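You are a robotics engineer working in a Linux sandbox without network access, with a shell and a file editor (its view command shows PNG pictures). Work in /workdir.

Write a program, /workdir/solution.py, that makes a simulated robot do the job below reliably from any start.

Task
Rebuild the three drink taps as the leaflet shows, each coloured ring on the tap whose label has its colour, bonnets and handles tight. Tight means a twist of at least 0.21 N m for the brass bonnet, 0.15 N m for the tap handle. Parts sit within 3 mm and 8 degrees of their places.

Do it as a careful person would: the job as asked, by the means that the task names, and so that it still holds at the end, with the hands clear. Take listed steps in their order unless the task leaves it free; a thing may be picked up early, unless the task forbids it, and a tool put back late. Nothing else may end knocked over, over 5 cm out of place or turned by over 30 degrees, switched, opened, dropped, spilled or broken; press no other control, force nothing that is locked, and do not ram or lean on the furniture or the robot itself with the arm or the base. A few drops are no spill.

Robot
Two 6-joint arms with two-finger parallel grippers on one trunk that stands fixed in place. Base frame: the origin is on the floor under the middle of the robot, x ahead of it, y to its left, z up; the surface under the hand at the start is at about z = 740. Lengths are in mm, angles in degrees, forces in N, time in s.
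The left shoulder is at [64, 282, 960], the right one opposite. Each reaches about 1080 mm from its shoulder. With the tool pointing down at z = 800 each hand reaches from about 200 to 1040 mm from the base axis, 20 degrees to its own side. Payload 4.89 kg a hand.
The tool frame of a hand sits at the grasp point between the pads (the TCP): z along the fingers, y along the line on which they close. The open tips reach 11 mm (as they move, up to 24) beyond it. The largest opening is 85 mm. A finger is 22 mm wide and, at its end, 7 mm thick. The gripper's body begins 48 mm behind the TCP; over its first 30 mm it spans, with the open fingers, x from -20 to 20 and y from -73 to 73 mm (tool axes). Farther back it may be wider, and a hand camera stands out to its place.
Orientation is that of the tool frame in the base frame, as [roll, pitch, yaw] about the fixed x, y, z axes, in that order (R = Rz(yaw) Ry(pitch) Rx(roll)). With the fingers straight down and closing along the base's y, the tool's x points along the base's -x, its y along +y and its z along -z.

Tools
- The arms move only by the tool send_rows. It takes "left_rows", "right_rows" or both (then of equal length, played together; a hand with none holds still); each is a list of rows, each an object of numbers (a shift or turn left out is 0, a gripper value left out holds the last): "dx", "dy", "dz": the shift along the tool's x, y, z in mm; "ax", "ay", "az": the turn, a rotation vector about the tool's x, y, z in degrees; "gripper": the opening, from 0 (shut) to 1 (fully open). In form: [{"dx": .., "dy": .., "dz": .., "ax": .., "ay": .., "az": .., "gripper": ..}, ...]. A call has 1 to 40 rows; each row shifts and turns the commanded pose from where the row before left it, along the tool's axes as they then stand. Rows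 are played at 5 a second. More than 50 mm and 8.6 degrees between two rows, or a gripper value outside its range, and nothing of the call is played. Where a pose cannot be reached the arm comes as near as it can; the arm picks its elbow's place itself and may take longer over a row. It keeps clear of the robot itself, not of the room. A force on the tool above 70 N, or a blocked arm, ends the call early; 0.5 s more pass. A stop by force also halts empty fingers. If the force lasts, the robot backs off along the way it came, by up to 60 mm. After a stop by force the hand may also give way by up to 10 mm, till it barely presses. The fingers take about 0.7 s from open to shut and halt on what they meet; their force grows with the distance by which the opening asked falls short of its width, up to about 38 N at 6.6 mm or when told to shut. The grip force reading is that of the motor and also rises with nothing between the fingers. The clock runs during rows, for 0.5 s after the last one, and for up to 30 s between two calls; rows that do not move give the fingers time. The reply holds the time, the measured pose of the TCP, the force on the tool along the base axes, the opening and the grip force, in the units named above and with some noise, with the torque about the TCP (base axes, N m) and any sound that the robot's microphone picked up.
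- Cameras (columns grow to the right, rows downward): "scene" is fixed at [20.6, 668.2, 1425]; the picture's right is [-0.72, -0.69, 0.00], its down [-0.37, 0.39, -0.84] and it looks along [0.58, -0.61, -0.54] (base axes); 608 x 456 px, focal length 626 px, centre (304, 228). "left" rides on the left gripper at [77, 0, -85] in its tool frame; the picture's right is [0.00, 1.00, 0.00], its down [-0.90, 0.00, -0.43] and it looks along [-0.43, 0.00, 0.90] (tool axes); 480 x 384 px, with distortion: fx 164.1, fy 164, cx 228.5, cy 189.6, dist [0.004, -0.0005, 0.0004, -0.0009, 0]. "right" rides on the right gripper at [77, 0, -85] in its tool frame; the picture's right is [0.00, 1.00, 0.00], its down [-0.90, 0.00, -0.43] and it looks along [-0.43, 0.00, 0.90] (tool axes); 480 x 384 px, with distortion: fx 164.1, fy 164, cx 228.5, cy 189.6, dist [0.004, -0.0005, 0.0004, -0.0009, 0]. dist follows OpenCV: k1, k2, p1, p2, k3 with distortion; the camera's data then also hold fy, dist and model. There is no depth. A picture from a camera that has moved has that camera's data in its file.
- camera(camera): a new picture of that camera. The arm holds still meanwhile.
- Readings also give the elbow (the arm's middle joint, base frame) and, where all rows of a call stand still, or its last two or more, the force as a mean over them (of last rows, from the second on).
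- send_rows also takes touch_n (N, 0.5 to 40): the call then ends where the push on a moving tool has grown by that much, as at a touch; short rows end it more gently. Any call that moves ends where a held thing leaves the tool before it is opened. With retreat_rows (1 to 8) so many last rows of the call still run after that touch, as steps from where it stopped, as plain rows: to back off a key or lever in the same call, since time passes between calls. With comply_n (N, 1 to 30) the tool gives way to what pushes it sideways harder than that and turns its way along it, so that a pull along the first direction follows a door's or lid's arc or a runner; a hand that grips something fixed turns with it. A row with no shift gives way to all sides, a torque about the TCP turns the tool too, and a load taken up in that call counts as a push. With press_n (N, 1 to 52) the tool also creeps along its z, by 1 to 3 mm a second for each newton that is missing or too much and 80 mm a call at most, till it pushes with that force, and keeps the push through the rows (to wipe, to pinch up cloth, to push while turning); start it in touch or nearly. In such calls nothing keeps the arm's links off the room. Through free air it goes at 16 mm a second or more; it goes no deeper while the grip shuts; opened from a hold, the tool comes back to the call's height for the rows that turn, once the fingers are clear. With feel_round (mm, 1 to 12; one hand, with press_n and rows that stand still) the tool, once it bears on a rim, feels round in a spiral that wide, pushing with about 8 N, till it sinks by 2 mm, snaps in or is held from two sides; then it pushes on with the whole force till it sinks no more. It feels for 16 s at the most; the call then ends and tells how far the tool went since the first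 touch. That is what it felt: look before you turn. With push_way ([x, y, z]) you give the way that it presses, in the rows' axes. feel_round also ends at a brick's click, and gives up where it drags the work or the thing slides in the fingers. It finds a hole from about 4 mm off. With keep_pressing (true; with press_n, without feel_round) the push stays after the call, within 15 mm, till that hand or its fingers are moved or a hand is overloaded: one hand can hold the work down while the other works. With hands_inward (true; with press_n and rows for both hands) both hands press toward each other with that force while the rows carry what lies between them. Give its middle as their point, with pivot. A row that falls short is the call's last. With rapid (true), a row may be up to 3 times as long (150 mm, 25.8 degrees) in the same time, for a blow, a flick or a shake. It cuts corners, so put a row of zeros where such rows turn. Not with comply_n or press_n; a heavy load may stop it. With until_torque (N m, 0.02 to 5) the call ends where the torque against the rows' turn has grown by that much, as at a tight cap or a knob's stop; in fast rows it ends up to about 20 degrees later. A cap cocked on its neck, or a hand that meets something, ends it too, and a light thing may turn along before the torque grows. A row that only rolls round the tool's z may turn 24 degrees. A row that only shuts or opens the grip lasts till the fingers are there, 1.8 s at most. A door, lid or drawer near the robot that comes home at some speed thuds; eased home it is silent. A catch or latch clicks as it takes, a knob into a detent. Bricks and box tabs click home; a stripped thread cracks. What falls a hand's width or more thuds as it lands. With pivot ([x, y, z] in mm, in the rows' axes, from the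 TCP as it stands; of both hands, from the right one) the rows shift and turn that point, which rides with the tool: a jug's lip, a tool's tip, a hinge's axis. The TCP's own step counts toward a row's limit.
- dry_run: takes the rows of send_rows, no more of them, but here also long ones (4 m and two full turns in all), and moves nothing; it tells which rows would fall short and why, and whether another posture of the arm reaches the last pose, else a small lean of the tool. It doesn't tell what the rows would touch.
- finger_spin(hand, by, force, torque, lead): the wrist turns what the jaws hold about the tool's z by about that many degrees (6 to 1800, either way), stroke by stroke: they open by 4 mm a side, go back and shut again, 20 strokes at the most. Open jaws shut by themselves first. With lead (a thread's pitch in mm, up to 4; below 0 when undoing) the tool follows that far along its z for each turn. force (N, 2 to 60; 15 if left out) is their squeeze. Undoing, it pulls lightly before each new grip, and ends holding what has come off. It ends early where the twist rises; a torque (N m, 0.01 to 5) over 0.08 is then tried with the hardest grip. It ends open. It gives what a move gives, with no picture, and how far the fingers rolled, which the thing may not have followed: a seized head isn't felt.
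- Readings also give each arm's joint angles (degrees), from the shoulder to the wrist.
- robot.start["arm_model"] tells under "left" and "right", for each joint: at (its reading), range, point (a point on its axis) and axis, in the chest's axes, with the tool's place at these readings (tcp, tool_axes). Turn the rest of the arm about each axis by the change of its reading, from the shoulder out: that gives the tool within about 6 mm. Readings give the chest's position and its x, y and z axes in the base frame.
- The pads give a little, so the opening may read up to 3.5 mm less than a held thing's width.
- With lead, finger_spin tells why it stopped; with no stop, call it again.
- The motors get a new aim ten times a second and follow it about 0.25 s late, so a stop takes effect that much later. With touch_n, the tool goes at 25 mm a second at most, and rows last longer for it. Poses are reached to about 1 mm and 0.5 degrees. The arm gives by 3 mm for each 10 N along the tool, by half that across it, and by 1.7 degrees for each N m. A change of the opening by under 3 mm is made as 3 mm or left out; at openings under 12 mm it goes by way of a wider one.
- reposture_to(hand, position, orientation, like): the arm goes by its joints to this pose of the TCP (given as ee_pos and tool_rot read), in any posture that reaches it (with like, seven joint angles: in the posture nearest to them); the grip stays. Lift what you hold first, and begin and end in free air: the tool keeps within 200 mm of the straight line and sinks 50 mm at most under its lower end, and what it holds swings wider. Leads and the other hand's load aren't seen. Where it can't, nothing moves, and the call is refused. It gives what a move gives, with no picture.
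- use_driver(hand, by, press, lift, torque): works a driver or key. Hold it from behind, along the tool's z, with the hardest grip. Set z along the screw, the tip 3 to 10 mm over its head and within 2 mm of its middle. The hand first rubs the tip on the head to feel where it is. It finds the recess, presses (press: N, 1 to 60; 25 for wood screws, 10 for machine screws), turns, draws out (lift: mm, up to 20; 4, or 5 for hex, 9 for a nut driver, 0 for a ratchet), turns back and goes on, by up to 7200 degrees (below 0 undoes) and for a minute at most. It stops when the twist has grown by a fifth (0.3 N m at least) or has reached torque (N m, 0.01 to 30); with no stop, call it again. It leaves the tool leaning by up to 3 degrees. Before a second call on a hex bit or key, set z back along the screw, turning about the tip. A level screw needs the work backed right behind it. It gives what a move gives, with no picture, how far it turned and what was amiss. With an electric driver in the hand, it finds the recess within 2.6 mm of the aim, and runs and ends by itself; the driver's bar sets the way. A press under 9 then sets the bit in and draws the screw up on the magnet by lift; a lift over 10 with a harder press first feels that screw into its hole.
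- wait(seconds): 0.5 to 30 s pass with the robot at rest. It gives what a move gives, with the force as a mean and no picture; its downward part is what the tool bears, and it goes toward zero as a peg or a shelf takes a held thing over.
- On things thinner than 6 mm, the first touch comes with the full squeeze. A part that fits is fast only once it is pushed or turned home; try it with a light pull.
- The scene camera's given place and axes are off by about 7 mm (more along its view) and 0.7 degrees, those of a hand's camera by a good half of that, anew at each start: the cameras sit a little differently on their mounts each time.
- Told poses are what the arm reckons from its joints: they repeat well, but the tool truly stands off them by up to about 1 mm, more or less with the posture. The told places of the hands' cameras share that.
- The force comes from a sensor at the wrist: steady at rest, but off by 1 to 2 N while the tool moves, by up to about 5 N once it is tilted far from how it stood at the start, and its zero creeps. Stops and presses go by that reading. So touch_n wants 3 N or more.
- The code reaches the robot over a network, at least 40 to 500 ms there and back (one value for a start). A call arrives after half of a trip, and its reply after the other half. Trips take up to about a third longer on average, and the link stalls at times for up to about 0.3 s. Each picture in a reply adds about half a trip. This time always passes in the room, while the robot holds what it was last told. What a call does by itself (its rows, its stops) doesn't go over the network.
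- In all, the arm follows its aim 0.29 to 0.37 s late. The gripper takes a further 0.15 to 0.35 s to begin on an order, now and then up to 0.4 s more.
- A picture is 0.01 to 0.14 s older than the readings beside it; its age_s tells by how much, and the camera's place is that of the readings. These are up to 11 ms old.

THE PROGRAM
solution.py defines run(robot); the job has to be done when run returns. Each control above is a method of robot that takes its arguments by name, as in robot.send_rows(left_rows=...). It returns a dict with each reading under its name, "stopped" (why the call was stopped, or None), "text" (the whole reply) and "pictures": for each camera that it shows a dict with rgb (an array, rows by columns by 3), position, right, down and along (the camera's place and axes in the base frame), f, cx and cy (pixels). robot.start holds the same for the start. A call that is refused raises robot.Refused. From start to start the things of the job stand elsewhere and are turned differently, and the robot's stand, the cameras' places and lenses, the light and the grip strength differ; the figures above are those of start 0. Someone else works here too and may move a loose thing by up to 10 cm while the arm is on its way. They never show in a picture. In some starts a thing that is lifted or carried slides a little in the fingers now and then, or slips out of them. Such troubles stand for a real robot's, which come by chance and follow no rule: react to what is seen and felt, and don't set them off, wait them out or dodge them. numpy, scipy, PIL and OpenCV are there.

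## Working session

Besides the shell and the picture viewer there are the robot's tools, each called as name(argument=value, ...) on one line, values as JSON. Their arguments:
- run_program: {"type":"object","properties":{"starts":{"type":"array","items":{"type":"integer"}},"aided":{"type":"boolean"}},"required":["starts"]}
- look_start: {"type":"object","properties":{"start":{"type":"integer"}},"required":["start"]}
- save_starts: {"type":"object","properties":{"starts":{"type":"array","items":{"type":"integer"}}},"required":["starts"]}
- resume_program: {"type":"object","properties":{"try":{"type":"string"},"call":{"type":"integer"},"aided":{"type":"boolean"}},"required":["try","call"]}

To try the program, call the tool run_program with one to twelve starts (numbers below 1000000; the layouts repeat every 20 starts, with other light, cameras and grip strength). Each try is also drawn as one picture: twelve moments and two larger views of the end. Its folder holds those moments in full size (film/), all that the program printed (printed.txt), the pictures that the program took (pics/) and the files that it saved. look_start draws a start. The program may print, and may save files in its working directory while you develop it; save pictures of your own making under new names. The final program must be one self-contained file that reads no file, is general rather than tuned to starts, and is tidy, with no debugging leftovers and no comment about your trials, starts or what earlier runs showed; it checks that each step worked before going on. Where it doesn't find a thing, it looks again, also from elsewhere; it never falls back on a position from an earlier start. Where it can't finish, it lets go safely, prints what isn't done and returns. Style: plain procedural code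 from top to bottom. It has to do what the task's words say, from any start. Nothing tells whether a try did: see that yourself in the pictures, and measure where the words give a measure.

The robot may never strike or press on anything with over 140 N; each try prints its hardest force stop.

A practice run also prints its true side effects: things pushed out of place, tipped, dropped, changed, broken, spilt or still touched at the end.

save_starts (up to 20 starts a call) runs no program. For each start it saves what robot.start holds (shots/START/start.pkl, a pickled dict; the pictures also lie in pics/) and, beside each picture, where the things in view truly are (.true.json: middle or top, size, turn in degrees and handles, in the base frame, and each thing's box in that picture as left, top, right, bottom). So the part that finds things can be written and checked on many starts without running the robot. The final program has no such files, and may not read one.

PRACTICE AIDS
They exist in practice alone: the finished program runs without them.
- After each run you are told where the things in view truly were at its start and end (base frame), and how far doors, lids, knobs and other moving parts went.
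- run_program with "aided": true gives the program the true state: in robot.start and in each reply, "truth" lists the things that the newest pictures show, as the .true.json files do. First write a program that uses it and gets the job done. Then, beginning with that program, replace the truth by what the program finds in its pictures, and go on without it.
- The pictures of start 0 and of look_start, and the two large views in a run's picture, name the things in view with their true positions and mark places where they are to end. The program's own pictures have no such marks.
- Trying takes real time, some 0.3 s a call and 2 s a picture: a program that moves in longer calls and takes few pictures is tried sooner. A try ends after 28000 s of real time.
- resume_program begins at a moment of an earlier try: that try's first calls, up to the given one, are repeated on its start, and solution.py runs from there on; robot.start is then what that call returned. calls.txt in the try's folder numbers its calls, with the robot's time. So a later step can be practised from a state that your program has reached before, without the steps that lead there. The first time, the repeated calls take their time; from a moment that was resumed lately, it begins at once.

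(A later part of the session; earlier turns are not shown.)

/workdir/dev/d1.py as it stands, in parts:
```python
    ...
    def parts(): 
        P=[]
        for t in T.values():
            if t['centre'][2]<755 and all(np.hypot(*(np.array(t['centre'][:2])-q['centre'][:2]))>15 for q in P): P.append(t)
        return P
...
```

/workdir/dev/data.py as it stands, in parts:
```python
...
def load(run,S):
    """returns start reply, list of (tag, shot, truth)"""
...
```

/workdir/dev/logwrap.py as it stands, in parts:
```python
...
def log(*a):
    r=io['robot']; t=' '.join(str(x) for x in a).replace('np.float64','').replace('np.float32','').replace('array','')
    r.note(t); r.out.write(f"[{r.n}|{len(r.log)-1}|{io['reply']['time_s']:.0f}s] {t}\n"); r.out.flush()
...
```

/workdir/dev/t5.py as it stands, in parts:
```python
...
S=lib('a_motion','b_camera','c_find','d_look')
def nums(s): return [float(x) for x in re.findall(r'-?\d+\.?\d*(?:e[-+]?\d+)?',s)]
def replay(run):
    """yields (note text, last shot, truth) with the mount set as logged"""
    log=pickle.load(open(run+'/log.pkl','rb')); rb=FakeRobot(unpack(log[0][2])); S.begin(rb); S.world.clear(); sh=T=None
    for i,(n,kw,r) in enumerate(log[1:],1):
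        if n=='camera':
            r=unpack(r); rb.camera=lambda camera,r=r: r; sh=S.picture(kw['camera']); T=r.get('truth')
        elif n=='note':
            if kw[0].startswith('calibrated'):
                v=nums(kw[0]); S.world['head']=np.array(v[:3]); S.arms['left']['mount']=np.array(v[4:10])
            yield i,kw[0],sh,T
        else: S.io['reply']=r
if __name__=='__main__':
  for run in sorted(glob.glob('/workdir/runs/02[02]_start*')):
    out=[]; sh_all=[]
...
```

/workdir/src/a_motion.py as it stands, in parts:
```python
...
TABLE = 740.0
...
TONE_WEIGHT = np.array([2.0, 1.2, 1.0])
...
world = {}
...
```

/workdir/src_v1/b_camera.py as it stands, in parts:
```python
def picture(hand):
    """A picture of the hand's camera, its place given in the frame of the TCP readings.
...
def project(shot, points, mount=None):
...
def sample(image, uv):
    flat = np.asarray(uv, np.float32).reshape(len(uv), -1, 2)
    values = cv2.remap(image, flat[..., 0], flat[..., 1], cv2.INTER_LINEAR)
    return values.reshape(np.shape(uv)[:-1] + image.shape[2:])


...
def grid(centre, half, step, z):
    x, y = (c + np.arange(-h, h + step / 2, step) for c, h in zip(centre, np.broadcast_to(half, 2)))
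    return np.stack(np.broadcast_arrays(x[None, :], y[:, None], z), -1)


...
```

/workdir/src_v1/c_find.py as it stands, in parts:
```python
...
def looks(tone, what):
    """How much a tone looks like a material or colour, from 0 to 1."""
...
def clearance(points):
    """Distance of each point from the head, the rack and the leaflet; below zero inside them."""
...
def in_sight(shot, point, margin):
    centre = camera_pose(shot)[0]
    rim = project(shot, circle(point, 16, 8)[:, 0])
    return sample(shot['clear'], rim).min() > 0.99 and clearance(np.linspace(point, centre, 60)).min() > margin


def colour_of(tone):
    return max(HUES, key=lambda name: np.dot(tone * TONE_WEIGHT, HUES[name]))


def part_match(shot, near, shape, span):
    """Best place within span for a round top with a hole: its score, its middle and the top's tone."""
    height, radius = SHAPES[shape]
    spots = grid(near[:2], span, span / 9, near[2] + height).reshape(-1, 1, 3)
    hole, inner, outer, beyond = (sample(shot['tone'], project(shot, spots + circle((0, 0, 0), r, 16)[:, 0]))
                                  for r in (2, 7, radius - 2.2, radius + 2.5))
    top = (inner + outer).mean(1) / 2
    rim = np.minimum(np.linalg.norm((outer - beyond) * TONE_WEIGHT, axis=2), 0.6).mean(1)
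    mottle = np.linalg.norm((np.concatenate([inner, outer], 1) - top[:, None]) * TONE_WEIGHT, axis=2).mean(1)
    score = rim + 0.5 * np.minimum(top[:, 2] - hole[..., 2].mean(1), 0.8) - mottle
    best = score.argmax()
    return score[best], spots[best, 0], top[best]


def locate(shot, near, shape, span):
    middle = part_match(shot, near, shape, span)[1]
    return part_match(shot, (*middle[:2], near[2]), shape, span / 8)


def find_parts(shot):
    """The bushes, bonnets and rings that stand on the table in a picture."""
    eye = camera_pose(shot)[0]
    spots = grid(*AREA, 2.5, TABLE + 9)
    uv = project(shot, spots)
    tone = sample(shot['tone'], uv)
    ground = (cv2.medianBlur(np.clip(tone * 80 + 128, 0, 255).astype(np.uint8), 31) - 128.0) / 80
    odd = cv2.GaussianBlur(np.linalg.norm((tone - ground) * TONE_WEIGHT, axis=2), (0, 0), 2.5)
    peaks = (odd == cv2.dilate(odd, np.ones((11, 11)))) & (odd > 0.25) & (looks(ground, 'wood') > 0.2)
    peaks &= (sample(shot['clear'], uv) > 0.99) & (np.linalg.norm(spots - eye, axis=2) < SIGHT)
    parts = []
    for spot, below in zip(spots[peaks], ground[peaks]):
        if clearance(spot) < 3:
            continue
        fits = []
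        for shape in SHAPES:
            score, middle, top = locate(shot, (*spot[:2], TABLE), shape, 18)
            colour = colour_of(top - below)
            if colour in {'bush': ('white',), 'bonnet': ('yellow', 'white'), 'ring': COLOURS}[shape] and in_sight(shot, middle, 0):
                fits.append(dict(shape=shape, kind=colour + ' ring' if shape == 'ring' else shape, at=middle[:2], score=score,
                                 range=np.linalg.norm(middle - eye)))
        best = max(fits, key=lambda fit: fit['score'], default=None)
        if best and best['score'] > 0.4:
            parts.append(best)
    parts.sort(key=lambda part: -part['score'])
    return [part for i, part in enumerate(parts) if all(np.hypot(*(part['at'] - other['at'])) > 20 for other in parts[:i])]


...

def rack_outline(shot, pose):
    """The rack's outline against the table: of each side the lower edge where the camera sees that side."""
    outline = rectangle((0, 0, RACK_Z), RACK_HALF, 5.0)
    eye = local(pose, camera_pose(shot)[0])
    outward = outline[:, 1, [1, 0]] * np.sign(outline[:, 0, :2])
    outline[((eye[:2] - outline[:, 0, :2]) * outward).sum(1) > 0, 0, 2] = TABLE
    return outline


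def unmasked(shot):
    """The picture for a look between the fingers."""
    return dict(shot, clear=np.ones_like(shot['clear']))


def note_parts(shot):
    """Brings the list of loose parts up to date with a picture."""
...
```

View /workdir/v/a.png

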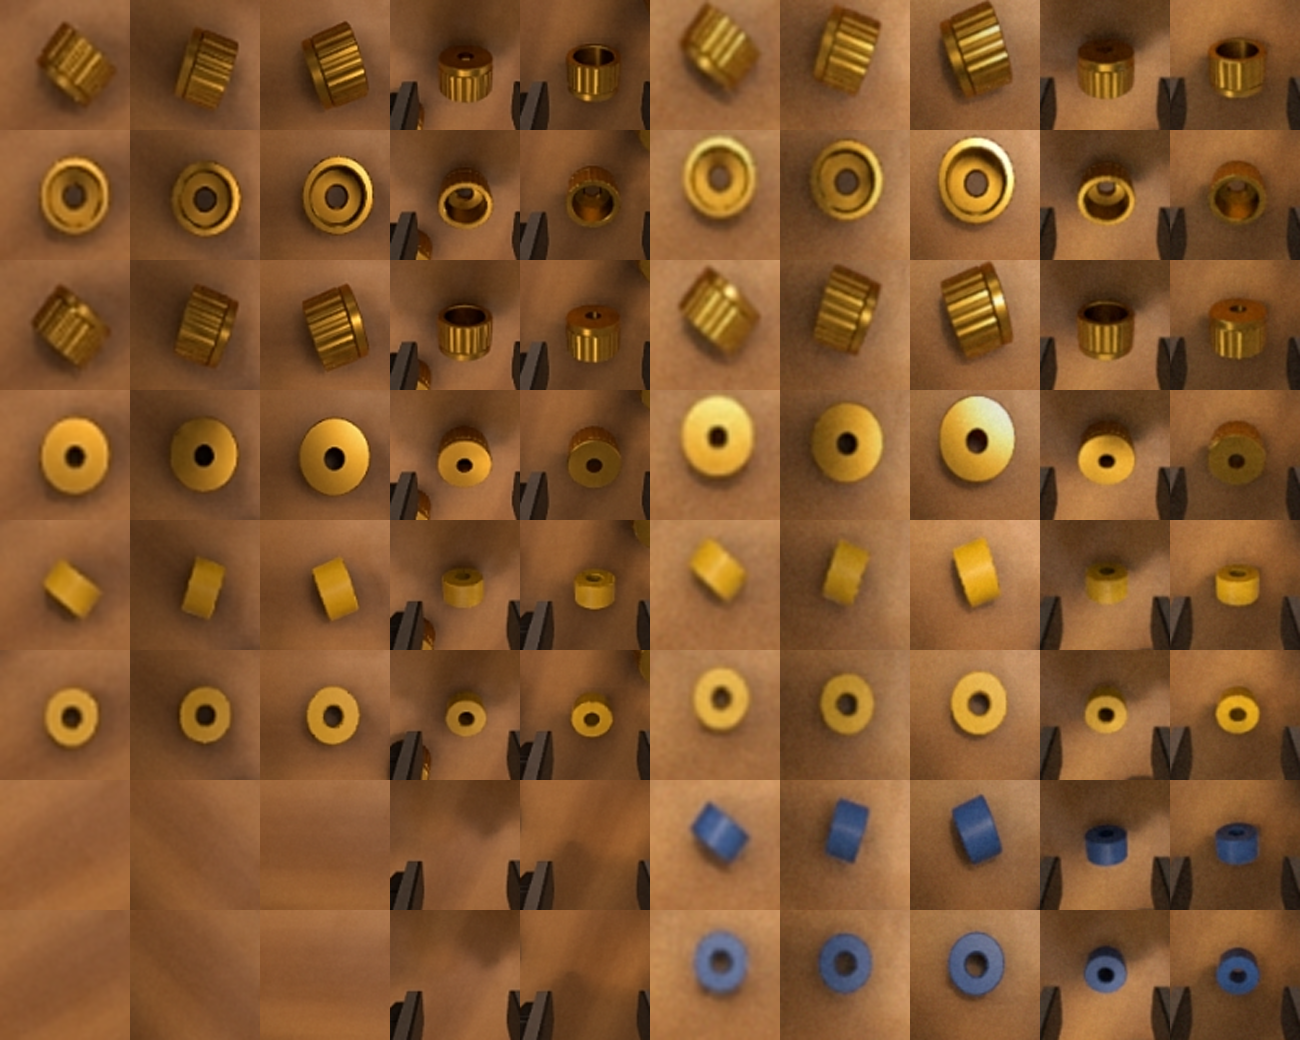

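```bash
cd /workdir && python - <<'EOF'
def sub(f,a,b):
    s=open(f).read(); assert s.count(a)==1,(f,a,s.count(a)); open(f,'w').write(s.replace(a,b))
f='src/c_find.py'
sub(f,'''    """The bushes, bonnets and rings that stand on the table in a picture."""''','''    """The bushes, bonnets and rings that stand on the table in a picture; any other spot of their colours is a stray."""''')
sub(f,'''    for spot, below in zip(spots[peaks], ground[peaks]):
        if clearance(spot) < 3:
            continue
        fits = []
''','''    for spot, below, tint in zip(spots[peaks], ground[peaks], cv2.blur(tone - ground, (5, 5))[peaks]):
        if clearance(spot) < 3:
            continue
        fits = []
''')
sub(f,'''                fits.append(dict(shape=shape, kind=colour + ' ring' if shape == 'ring' else shape, at=middle[:2], score=score,
                                 range=np.linalg.norm(middle - eye)))
        best = max(fits, key=lambda fit: fit['score'], default=None)
        if best and best['score'] > 0.4:
            parts.append(best)
''','''                fits.append(dict(kind=kind_of(shape, colour), at=middle[:2], score=score, range=np.linalg.norm(middle - eye)))
        best = max(fits, key=lambda fit: fit['score'], default=None)
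        if best and best['score'] > 0.4:
            parts.append(best)
        elif np.linalg.norm((tint * TONE_WEIGHT)[:2]) > 0.35 and in_sight(shot, spot, 0):
            parts.append(dict(kind=colour_of(tint) + ' stray', at=spot[:2], score=0.05, range=np.linalg.norm(spot - eye)))
''')
sub(f,'''def part_match(''','''def kind_of(shape, colour):
    return colour + ' ring' if shape == 'ring' else shape


def part_match(''')
sub(f,'''def rack_outline(''','''def plan_view(shot, near):
    """What a picture from right above shows at a spot: the part's kind, its middle and, if it lies on its side,
    the direction of its axis. None if no part is there."""
    spots = grid(near, 45, 1.0, TABLE + 15)
    tone = sample(shot['tone'], project(shot, spots))
    table = clearance(spots) > 2
    tint = tone - np.median(tone[table], axis=0)
    odd = (np.linalg.norm((tint * TONE_WEIGHT)[..., :2], axis=2) > 0.33) & table
    odd = cv2.morphologyEx(odd.astype(np.uint8), cv2.MORPH_OPEN, np.ones((3, 3)))
    found = []
    for contour in cv2.findContours(odd, cv2.RETR_EXTERNAL, cv2.CHAIN_APPROX_SIMPLE)[0]:
        inside = cv2.fillConvexPoly(np.zeros_like(odd), cv2.convexHull(contour), 1) > 0
        if not 120 < inside.sum() < 1000:
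            continue
        colour = colour_of(np.median(tint[inside & (odd > 0)], axis=0))
        spread, axes = np.linalg.eigh(np.cov(spots[inside][:, :2].T))
        lying = spread[1] > 1.5 * spread[0]
        across = np.sqrt(spread[1] * (12 if lying else 16))
        shape = 'bush' if colour == 'white' else 'bonnet' if colour == 'yellow' and across > 28 else 'ring'
        log('plan', colour, round(across, 1), round(np.sqrt(spread[1] / spread[0]), 2))  #D
        found.append((kind_of(shape, colour), spots[inside][:, :2].mean(0), np.degrees(np.arctan2(axes[1, 0], axes[0, 0])) if lying else None))
    return min(found, key=lambda part: np.hypot(*(part[1] - near)), default=None)


def rack_outline(''')
EOF
cd dev && sed -i "s/            yield i,kw\[0\],sh,T/            if kw[0].startswith('right calibrated'): S.arms['right']['mount']=np.array(nums(kw[0])[4:10])\n            if kw[0].startswith('rough'): S.world.update({k:np.array(v) for k,v in eval(kw[0][6:]).items() if v is not None})\n            yield i,kw[0],sh,T/; s/r=unpack(r); rb.camera=lambda camera,r=r: r; sh=S.picture(kw\['camera'\]); T=r.get('truth')/if kw['camera']=='scene': continue\n            r=unpack(r); rb.camera=lambda camera,r=r: r; sh=S.picture(kw['camera']); T=r.get('truth'); yield i,'camera',sh,T/" t5.py && cat > t7.py <<'EOF'
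from t5 import *
notes=[]; S.log=lambda *a: notes.append(a[1:])
for run in ('027_start207','027_start208'):
    k=99
    for i,t,sh,T in replay('/workdir/runs/'+run):
        if t.startswith('SET'): k=0; tag=t; v=nums(t); xy=np.array(v[1:3]); out=tag[4:42]; shape='bonnet' if 'bonnet' in t else 'ring'; kind=' '.join(t.split('[')[0].split()[1:-1])
        if t=='camera' and k<5:
            tt=[x for x in T if kind in x['name']]
            if k==0 and tt: xy=np.array(min(tt,key=lambda x:np.hypot(*(x['centre'][:2]-xy)))['centre'][:2])
            if k<2:
                notes.clear(); r=S.plan_view(sh,xy+[3,-2])
                out+=f" | {r and (r[0],(r[1]-xy).round(1).tolist(),r[2] and round((r[2]-v[-1]+90)%180-90))} {[tuple(map(float,n[1:])) for n in notes]}"
                if k==0: out+=' '+str([p['kind'] for p in S.find_parts(sh) if np.hypot(*(p['at']-xy))<25])
            if k>=3: out+=f" s{S.locate(S.unmasked(sh),(*xy,740),shape,9)[0]:.2f}"
            k+=1
            if k==5: print(out)
EOF
python t7.py; cat > t8.py <<'EOF'
from t5 import *
S.log=lambda *a: None
for run in sorted(glob.glob('/workdir/runs/026_start*')):
    shots=[]; T0=pickle.load(open(run+'/log.pkl','rb'))[0][2]['truth']
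    for i,t,sh,T in replay(run):
        if t=='camera' and len(shots)<6: shots.append(sh)
        if t.startswith('parts'): break
    S.world['parts']=[]
    for sh in shots: S.note_parts(sh)
    P=S.world['parts']; f=lambda p:min(T0,key=lambda t:np.hypot(*(t['centre'][:2]-p['at'])))
    print(run[-3:],sum('stray' not in p['kind'] for p in P),[(p['kind'],p['at'].tolist(),f(p)['name'],round(np.hypot(*(f(p)['centre'][:2]-p['at'])))) for p in P if 'stray' in p['kind']])
EOF
python t8.py
```

```text
bonnet 0 [372.0, -313.0, 756.0] 90 -69 | ('bonnet', [0.4, -0.3], 2) [(20.6, 3.27), (31.0, 1.31)] ['yellow stray'] | ('bonnet', [0.2, -0.0], -1) [(20.7, 3.13), (30.9, 1.29)] s0.06 s0.15
bonnet 1 [378.0, -313.0, 750.0] 180 -6 | ('bonnet', [1.4, -1.9], None) [(20.6, 3.16), (31.4, 1.02)] ['bonnet'] | ('bonnet', [0.4, -0.8], None) [(20.7, 3.13), (33.1, 1.06)] s0.25 s0.19
bonnet 2 [378.0, -313.0, 756.0] 90 -69 | ('bonnet', [0.4, -0.9], 0) [(20.2, 3.2), (30.8, 1.28)] ['yellow stray'] | ('bonnet', [0.2, -0.8], 1) [(20.6, 3.13), (31.1, 1.3)] s0.09 s0.04
bonnet 3 [378.0, -313.0, 750.0] 0 -69. | ('bonnet', [0.0, -0.7], None) [(20.2, 3.2), (34.9, 1.05)] ['bonnet'] | ('bonnet', [0.2, -0.6], None) [(19.7, 2.97), (16.5, 1.79), (34.1, 1.05)] s0.88 s0.91
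yellow ring 0 [380.0, -310.0, 751.0] 9 | ('yellow ring', [0.5, -1.5], 2) [(24.0, 2.65), (23.9, 1.35)] ['yellow stray'] | ('yellow ring', [0.2, -1.0], 5) [(23.1, 2.5), (23.0, 1.3)] s0.06 s0.16
yellow ring 1 [376.0, -307.0, 754.0] 1 | ('yellow ring', [-0.0, -1.3], None) [(27.2, 2.41), (26.9, 1.07)] ['yellow ring'] | ('yellow ring', [-0.2, -2.4], None) [(26.3, 2.18), (25.4, 1.05)] s0.88 s0.92
blue ring 0 [594.0, -200.0, 747.0] 0 - | None [] [] | None [] s0.03 s0.11
blue ring 1 [594.0, -200.0, 747.0] 0 - | None [] [] | None [] s0.06 s0.11
bonnet 0 [497.0, -253.0, 756.0] 90 -69 | ('bonnet', [1.2, -0.9], -1) [(30.8, 1.33)] ['yellow stray'] | ('bonnet', [1.1, -0.3], -4) [(18.8, 2.4), (16.2, 1.6), (31.2, 1.32)] s0.05 s0.14
bonnet 1 [487.0, -262.0, 750.0] 180 -6 | ('bonnet', [1.5, -0.6], None) [(35.0, 1.15)] ['bonnet'] | ('bonnet', [0.7, -0.1], None) [(31.9, 1.49), (32.9, 1.01)] s0.10 s0.13
bonnet 2 [488.0, -260.0, 756.0] 90 -69 | ('bonnet', [1.0, -0.6], -3) [(31.0, 1.33)] ['yellow stray'] | ('bonnet', [1.2, -0.4], -3) [(32.9, 1.63), (31.3, 1.34)] s0.04 s0.12
bonnet 3 [487.0, -258.0, 750.0] 0 -69. | ('bonnet', [1.1, -1.1], None) [(34.3, 1.11)] ['bonnet'] | ('bonnet', [0.7, -0.2], None) [(33.1, 1.67), (32.8, 1.01)] s0.90 s0.89
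yellow ring 0 [489.0, -255.0, 751.0] 9 | ('yellow ring', [1.5, -1.1], -1) [(24.1, 2.38), (24.1, 1.41)] ['yellow stray'] | ('yellow ring', [1.1, -0.8], -3) [(24.0, 2.37), (26.1, 4.08), (20.6, 2.12), (22.8, 1.37)] s0.03 s0.13
yellow ring 1 [485.0, -253.0, 753.0] 1 | ('yellow ring', [2.3, -1.4], None) [(22.2, 1.84), (25.7, 4.29), (24.1, 1.15)] ['yellow ring'] | ('yellow ring', [1.4, -0.3], None) [(22.4, 1.87), (40.1, 4.22), (24.7, 1.02)] s0.89 s0.92
blue ring 0 [490.0, -254.0, 751.0] 90  | ('blue ring', [0.1, 0.5], 6) [(25.6, 2.34), (25.6, 1.42)] ['blue stray'] | ('blue ring', [-0.2, 0.7], 0) [(25.5, 2.34), (24.8, 1.44)] s0.18 s0.23
blue ring 1 [486.0, -258.0, 747.0] 180 | ('blue ring', [1.2, -0.0], None) [(20.7, 2.8), (27.7, 1.02)] ['blue ring'] | ('blue ring', [1.3, 0.5], None) [(21.4, 2.84), (36.7, 4.96), (27.0, 1.03)] s0.90 s0.92
132 9 [('blue stray', [617.5, 412.5], 'tap handle', 67), ('yellow stray', [637.5, 407.5], 'tap handle', 49), ('blue stray', [597.5, 420.0], 'tap handle', 85), ('blue stray', [665.0, 442.5], 'tap handle', 70), ('blue stray', [672.5, 400.0], 'tap handle', 27)]
136 9 [('blue stray', [590.0, 405.0], 'tap handle', 80), ('red stray', [867.5, -40.0], 'nylon bush', 37), ('blue stray', [577.5, 395.0], 'tap handle', 74), ('blue stray', [645.0, 425.0], 'tap handle', 70)]
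137 9 [('white stray', [792.5, 185.0], 'tap lever', 106), ('blue stray', [625.0, 392.5], 'tap handle', 79), ('blue stray', [700.0, 410.0], 'tap handle', 79), ('blue stray', [770.0, 415.0], 'tap handle', 69), ('blue stray', [792.5, 360.0], 'tap handle', 38)]
138 9 [('blue stray', [600.0, 472.5], 'tap handle', 55)]
139 9 [('white stray', [830.0, 272.5], 'tap lever', 177), ('blue stray', [615.0, 497.5], 'tap handle', 59), ('blue stray', [625.0, 472.5], 'tap handle', 32)]
200 9 [('blue stray', [610.0, 475.0], 'tap handle', 80), ('blue stray', [617.5, 440.0], 'tap handle', 44), ('blue stray', [702.5, 447.5], 'tap handle', 40)]
201 9 [('blue stray', [287.5, -185.0], 'brass bonnet', 244), ('blue stray', [647.5, 377.5], 'tap handle', 76), ('blue stray', [717.5, 395.0], 'tap handle', 76), ('blue stray', [640.0, 397.5], 'tap handle', 97), ('blue stray', [790.0, 402.5], 'tap handle', 70), ('blue stray', [812.5, 345.0], 'tap handle', 41)]
202 9 [('white stray', [787.5, 55.0], 'tap head', 170), ('red stray', [767.5, -170.0], 'yellow ring', 57), ('blue stray', [772.5, 400.0], 'tap handle', 83), ('blue stray', [707.5, 440.0], 'tap handle', 77), ('blue stray', [642.5, 467.5], 'tap handle', 85), ('blue stray', [640.0, 417.5], 'tap handle', 38)]
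203 9 [('blue stray', [582.5, 380.0], 'tap handle', 77), ('blue stray', [655.0, 397.5], 'tap handle', 73), ('blue stray', [572.5, 402.5], 'tap handle', 102), ('blue stray', [725.0, 420.0], 'tap handle', 78), ('blue stray', [572.5, 307.5], 'tap handle', 35)]
204 9 [('blue stray', [585.0, 380.0], 'tap handle', 75), ('blue stray', [517.5, 410.0], 'tap handle', 79), ('yellow stray', [575.0, 200.0], 'tap lever', 35)]
205 8 [('blue stray', [625.0, -427.5], 'yellow ring', 110), ('white stray', [785.0, 95.0], 'nylon bush', 118), ('yellow stray', [727.5, -375.0], 'yellow ring', 11), ('blue stray', [577.5, 447.5], 'tap handle', 78), ('blue stray', [650.0, 452.5], 'tap handle', 79), ('blue stray', [722.5, 452.5], 'tap handle', 78), ('blue stray', [567.5, 400.0], 'tap handle', 41)]
206 9 [('blue stray', [577.5, 387.5], 'tap handle', 84), ('blue stray', [567.5, 375.0], 'tap handle', 75), ('blue stray', [637.5, 405.0], 'tap handle', 79), ('blue stray', [787.5, 75.0], 'tap head', 165)]
```

```bash
cd /workdir && python - <<'EOF'
import glob,re
for d in sorted(glob.glob('runs/02[026]_start*')):
    out=[]; k=0
    for l in open(d+'/log.txt'):
        if '==' in l: name=l.split('== ')[1].strip(); k=0
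        if 'stroke' in l:
            k+=1
            if 'stopped' in l and k<(4 if 'bonnet' in name else 5): out.append((name,k,l.split('stroke')[1][:70]))
    if out: print(d[-3:],out)
EOF
grep -h "curve" runs/026*/log.txt | awk '{ if (NF>12) print }' | cut -c1-170 | head -14
```

```text
[530|691|1023s] curve [0.06, 0.06, 0.1, 0.13, 0.15, 0.2, 0.19, 0.24, 0.28, 0.31, 0.36]
[521|683|910s] curve [0.07, 0.07, 0.09, 0.1, 0.14, 0.15, 0.17, 0.2, 0.23, 0.29, 0.32, 0.34]
[370|461|645s] curve [0.02, -0.03, 0.05, 0.21, 0.32, 0.34, 0.24, 0.2, 0.15, 0.28, 0.38, 0.36, 0.31, 0.16, 0.27, 0.19, 0.13, 0.18, 0.43]
[520|665|926s] curve [0.08, 0.05, 0.09, 0.08, 0.1, 0.13, 0.14, 0.17, 0.2, 0.24, 0.28, 0.35]
[498|629|844s] curve [0.06, 0.05, 0.09, 0.12, 0.13, 0.17, 0.2, 0.2, 0.26, 0.28, 0.32, 0.38]
[553|702|948s] curve [0.05, 0.05, 0.06, 0.06, 0.09, 0.1, 0.13, 0.09, 0.15, 0.16, 0.21, 0.22, 0.23, 0.3, 0.34]
[605|772|1051s] curve [0.1, 0.09, 0.09, 0.07, 0.14, 0.18, 0.16, 0.2, 0.23, 0.25, 0.32, 0.38]
[357|454|732s] curve [0.29, 0.31, 0.3, 0.29, 0.25, 0.28, 0.12, 0.03, 0.18, 0.34, 0.39]
[525|695|1011s] curve [0.09, 0.11, 0.12, 0.12, 0.14, 0.15, 0.21, 0.23, 0.27, 0.28, 0.34]
[236|291|393s] curve [0.51, 0.35, 0.25, 0.24, 0.29, 0.29, 0.35, 0.34, 0.35, 0.38, 0.36, 0.25, 0.22, 0.39]
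```

```bash
cd /workdir && python - <<'EOF'
def sub(f,a,b):
    s=open(f).read(); assert s.count(a)==1,(f,a,s.count(a)); open(f,'w').write(s.replace(a,b))
f='src/c_find.py'
sub(f,'''    for spot, below, tint in zip(spots[peaks], ground[peaks], cv2.blur(tone - ground, (5, 5))[peaks]):''','''    for spot, below, own in zip(spots[peaks], ground[peaks], cv2.blur(tone, (3, 3))[peaks]):''')
sub(f,'''        if best and best['score'] > 0.4:
            parts.append(best)
        elif np.linalg.norm((tint * TONE_WEIGHT)[:2]) > 0.35 and in_sight(shot, spot, 0):
            parts.append(dict(kind=colour_of(tint) + ' stray', at=spot[:2], score=0.05, range=np.linalg.norm(spot - eye)))
''','''        colour = colour_of(own - below)
        if best and best['score'] > 0.4:
            parts.append(best)
        elif looks(own, colour) > 0.5 and in_sight(shot, spot, 5):
            parts.append(dict(kind=colour + ' stray', at=spot[:2], score=0.05, range=np.linalg.norm(spot - eye)))
''')
sub(f,"if not 120 < inside.sum() < 1000:","if not 120 < inside.sum() < 1100 or np.hypot(*(spots[inside][:, :2].mean(0) - near)) > 25:")
s=open(f).read().replace("'pale'","'white'"); open(f,'w').write(s)
EOF
cd dev; python t8.py; python t7.py | cut -c1-150 | grep -o "^[a-z ]* [0-9]\|\['.*'\]" | tr '\n' ' '; cat > t9.py <<'EOF'
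from t5 import *
S.log=lambda *a: None
for run,lo,hi in (('026_start205',500,560),('026_start137',374,390),('026_start132',488,545)):
    out=[]
    for i,t,sh,T in replay('/workdir/runs/'+run):
        if t=='camera' and lo<i<hi: out.append([(p['kind'][:8],int(p['at'][0]),int(p['at'][1])) for p in S.find_parts(sh) if p['at'][1]<500 and ('stray' in p['kind'] or 'bonnet' in p['kind'])])
    print(run,[o for o in out if o],len(out))
EOF
python t9.py
```

```text
132 9 []
136 9 []
137 9 [('white stray', [790.0, 185.0], 'tap lever', 105)]
138 9 []
139 9 [('white stray', [827.5, 272.5], 'tap lever', 176)]
200 9 []
201 9 []
202 9 [('white stray', [787.5, 55.0], 'tap head', 170)]
203 9 []
204 9 []
205 8 [('white stray', [785.0, 95.0], 'nylon bush', 118), ('yellow stray', [727.5, -375.0], 'yellow ring', 11)]
206 9 []
bonnet 0 ['yellow stray'] bonnet 1 ['bonnet'] bonnet 2 ['yellow stray'] bonnet 3 ['bonnet'] yellow ring 0 ['yellow stray'] yellow ring 1 ['yellow ring'] blue ring 0 blue ring 1 bonnet 0 ['yellow stray'] bonnet 1 ['bonnet'] bonnet 2 ['yellow stray'] bonnet 3 ['bonnet'] yellow ring 0 ['yellow stray'] yellow ring 1 ['yellow ring'] blue ring 0 ['blue stray'] blue ring 1 ['blue ring'] 026_start205 [[('yellow s', 592, -367)], [('white st', 787, 92)], [('white st', 785, 95)], [('yellow s', 592, -370)], [('yellow s', 595, -370), ('white st', 785, 97)], [('white st', 785, 95)], [('white st', 787, 95)], [('yellow s', 592, -370)], [('white st', 790, 92)], [('yellow s', 592, -370)]] 23
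026_start137 [[('bonnet', 491, -313)]] 4
026_start132 [] 23
```

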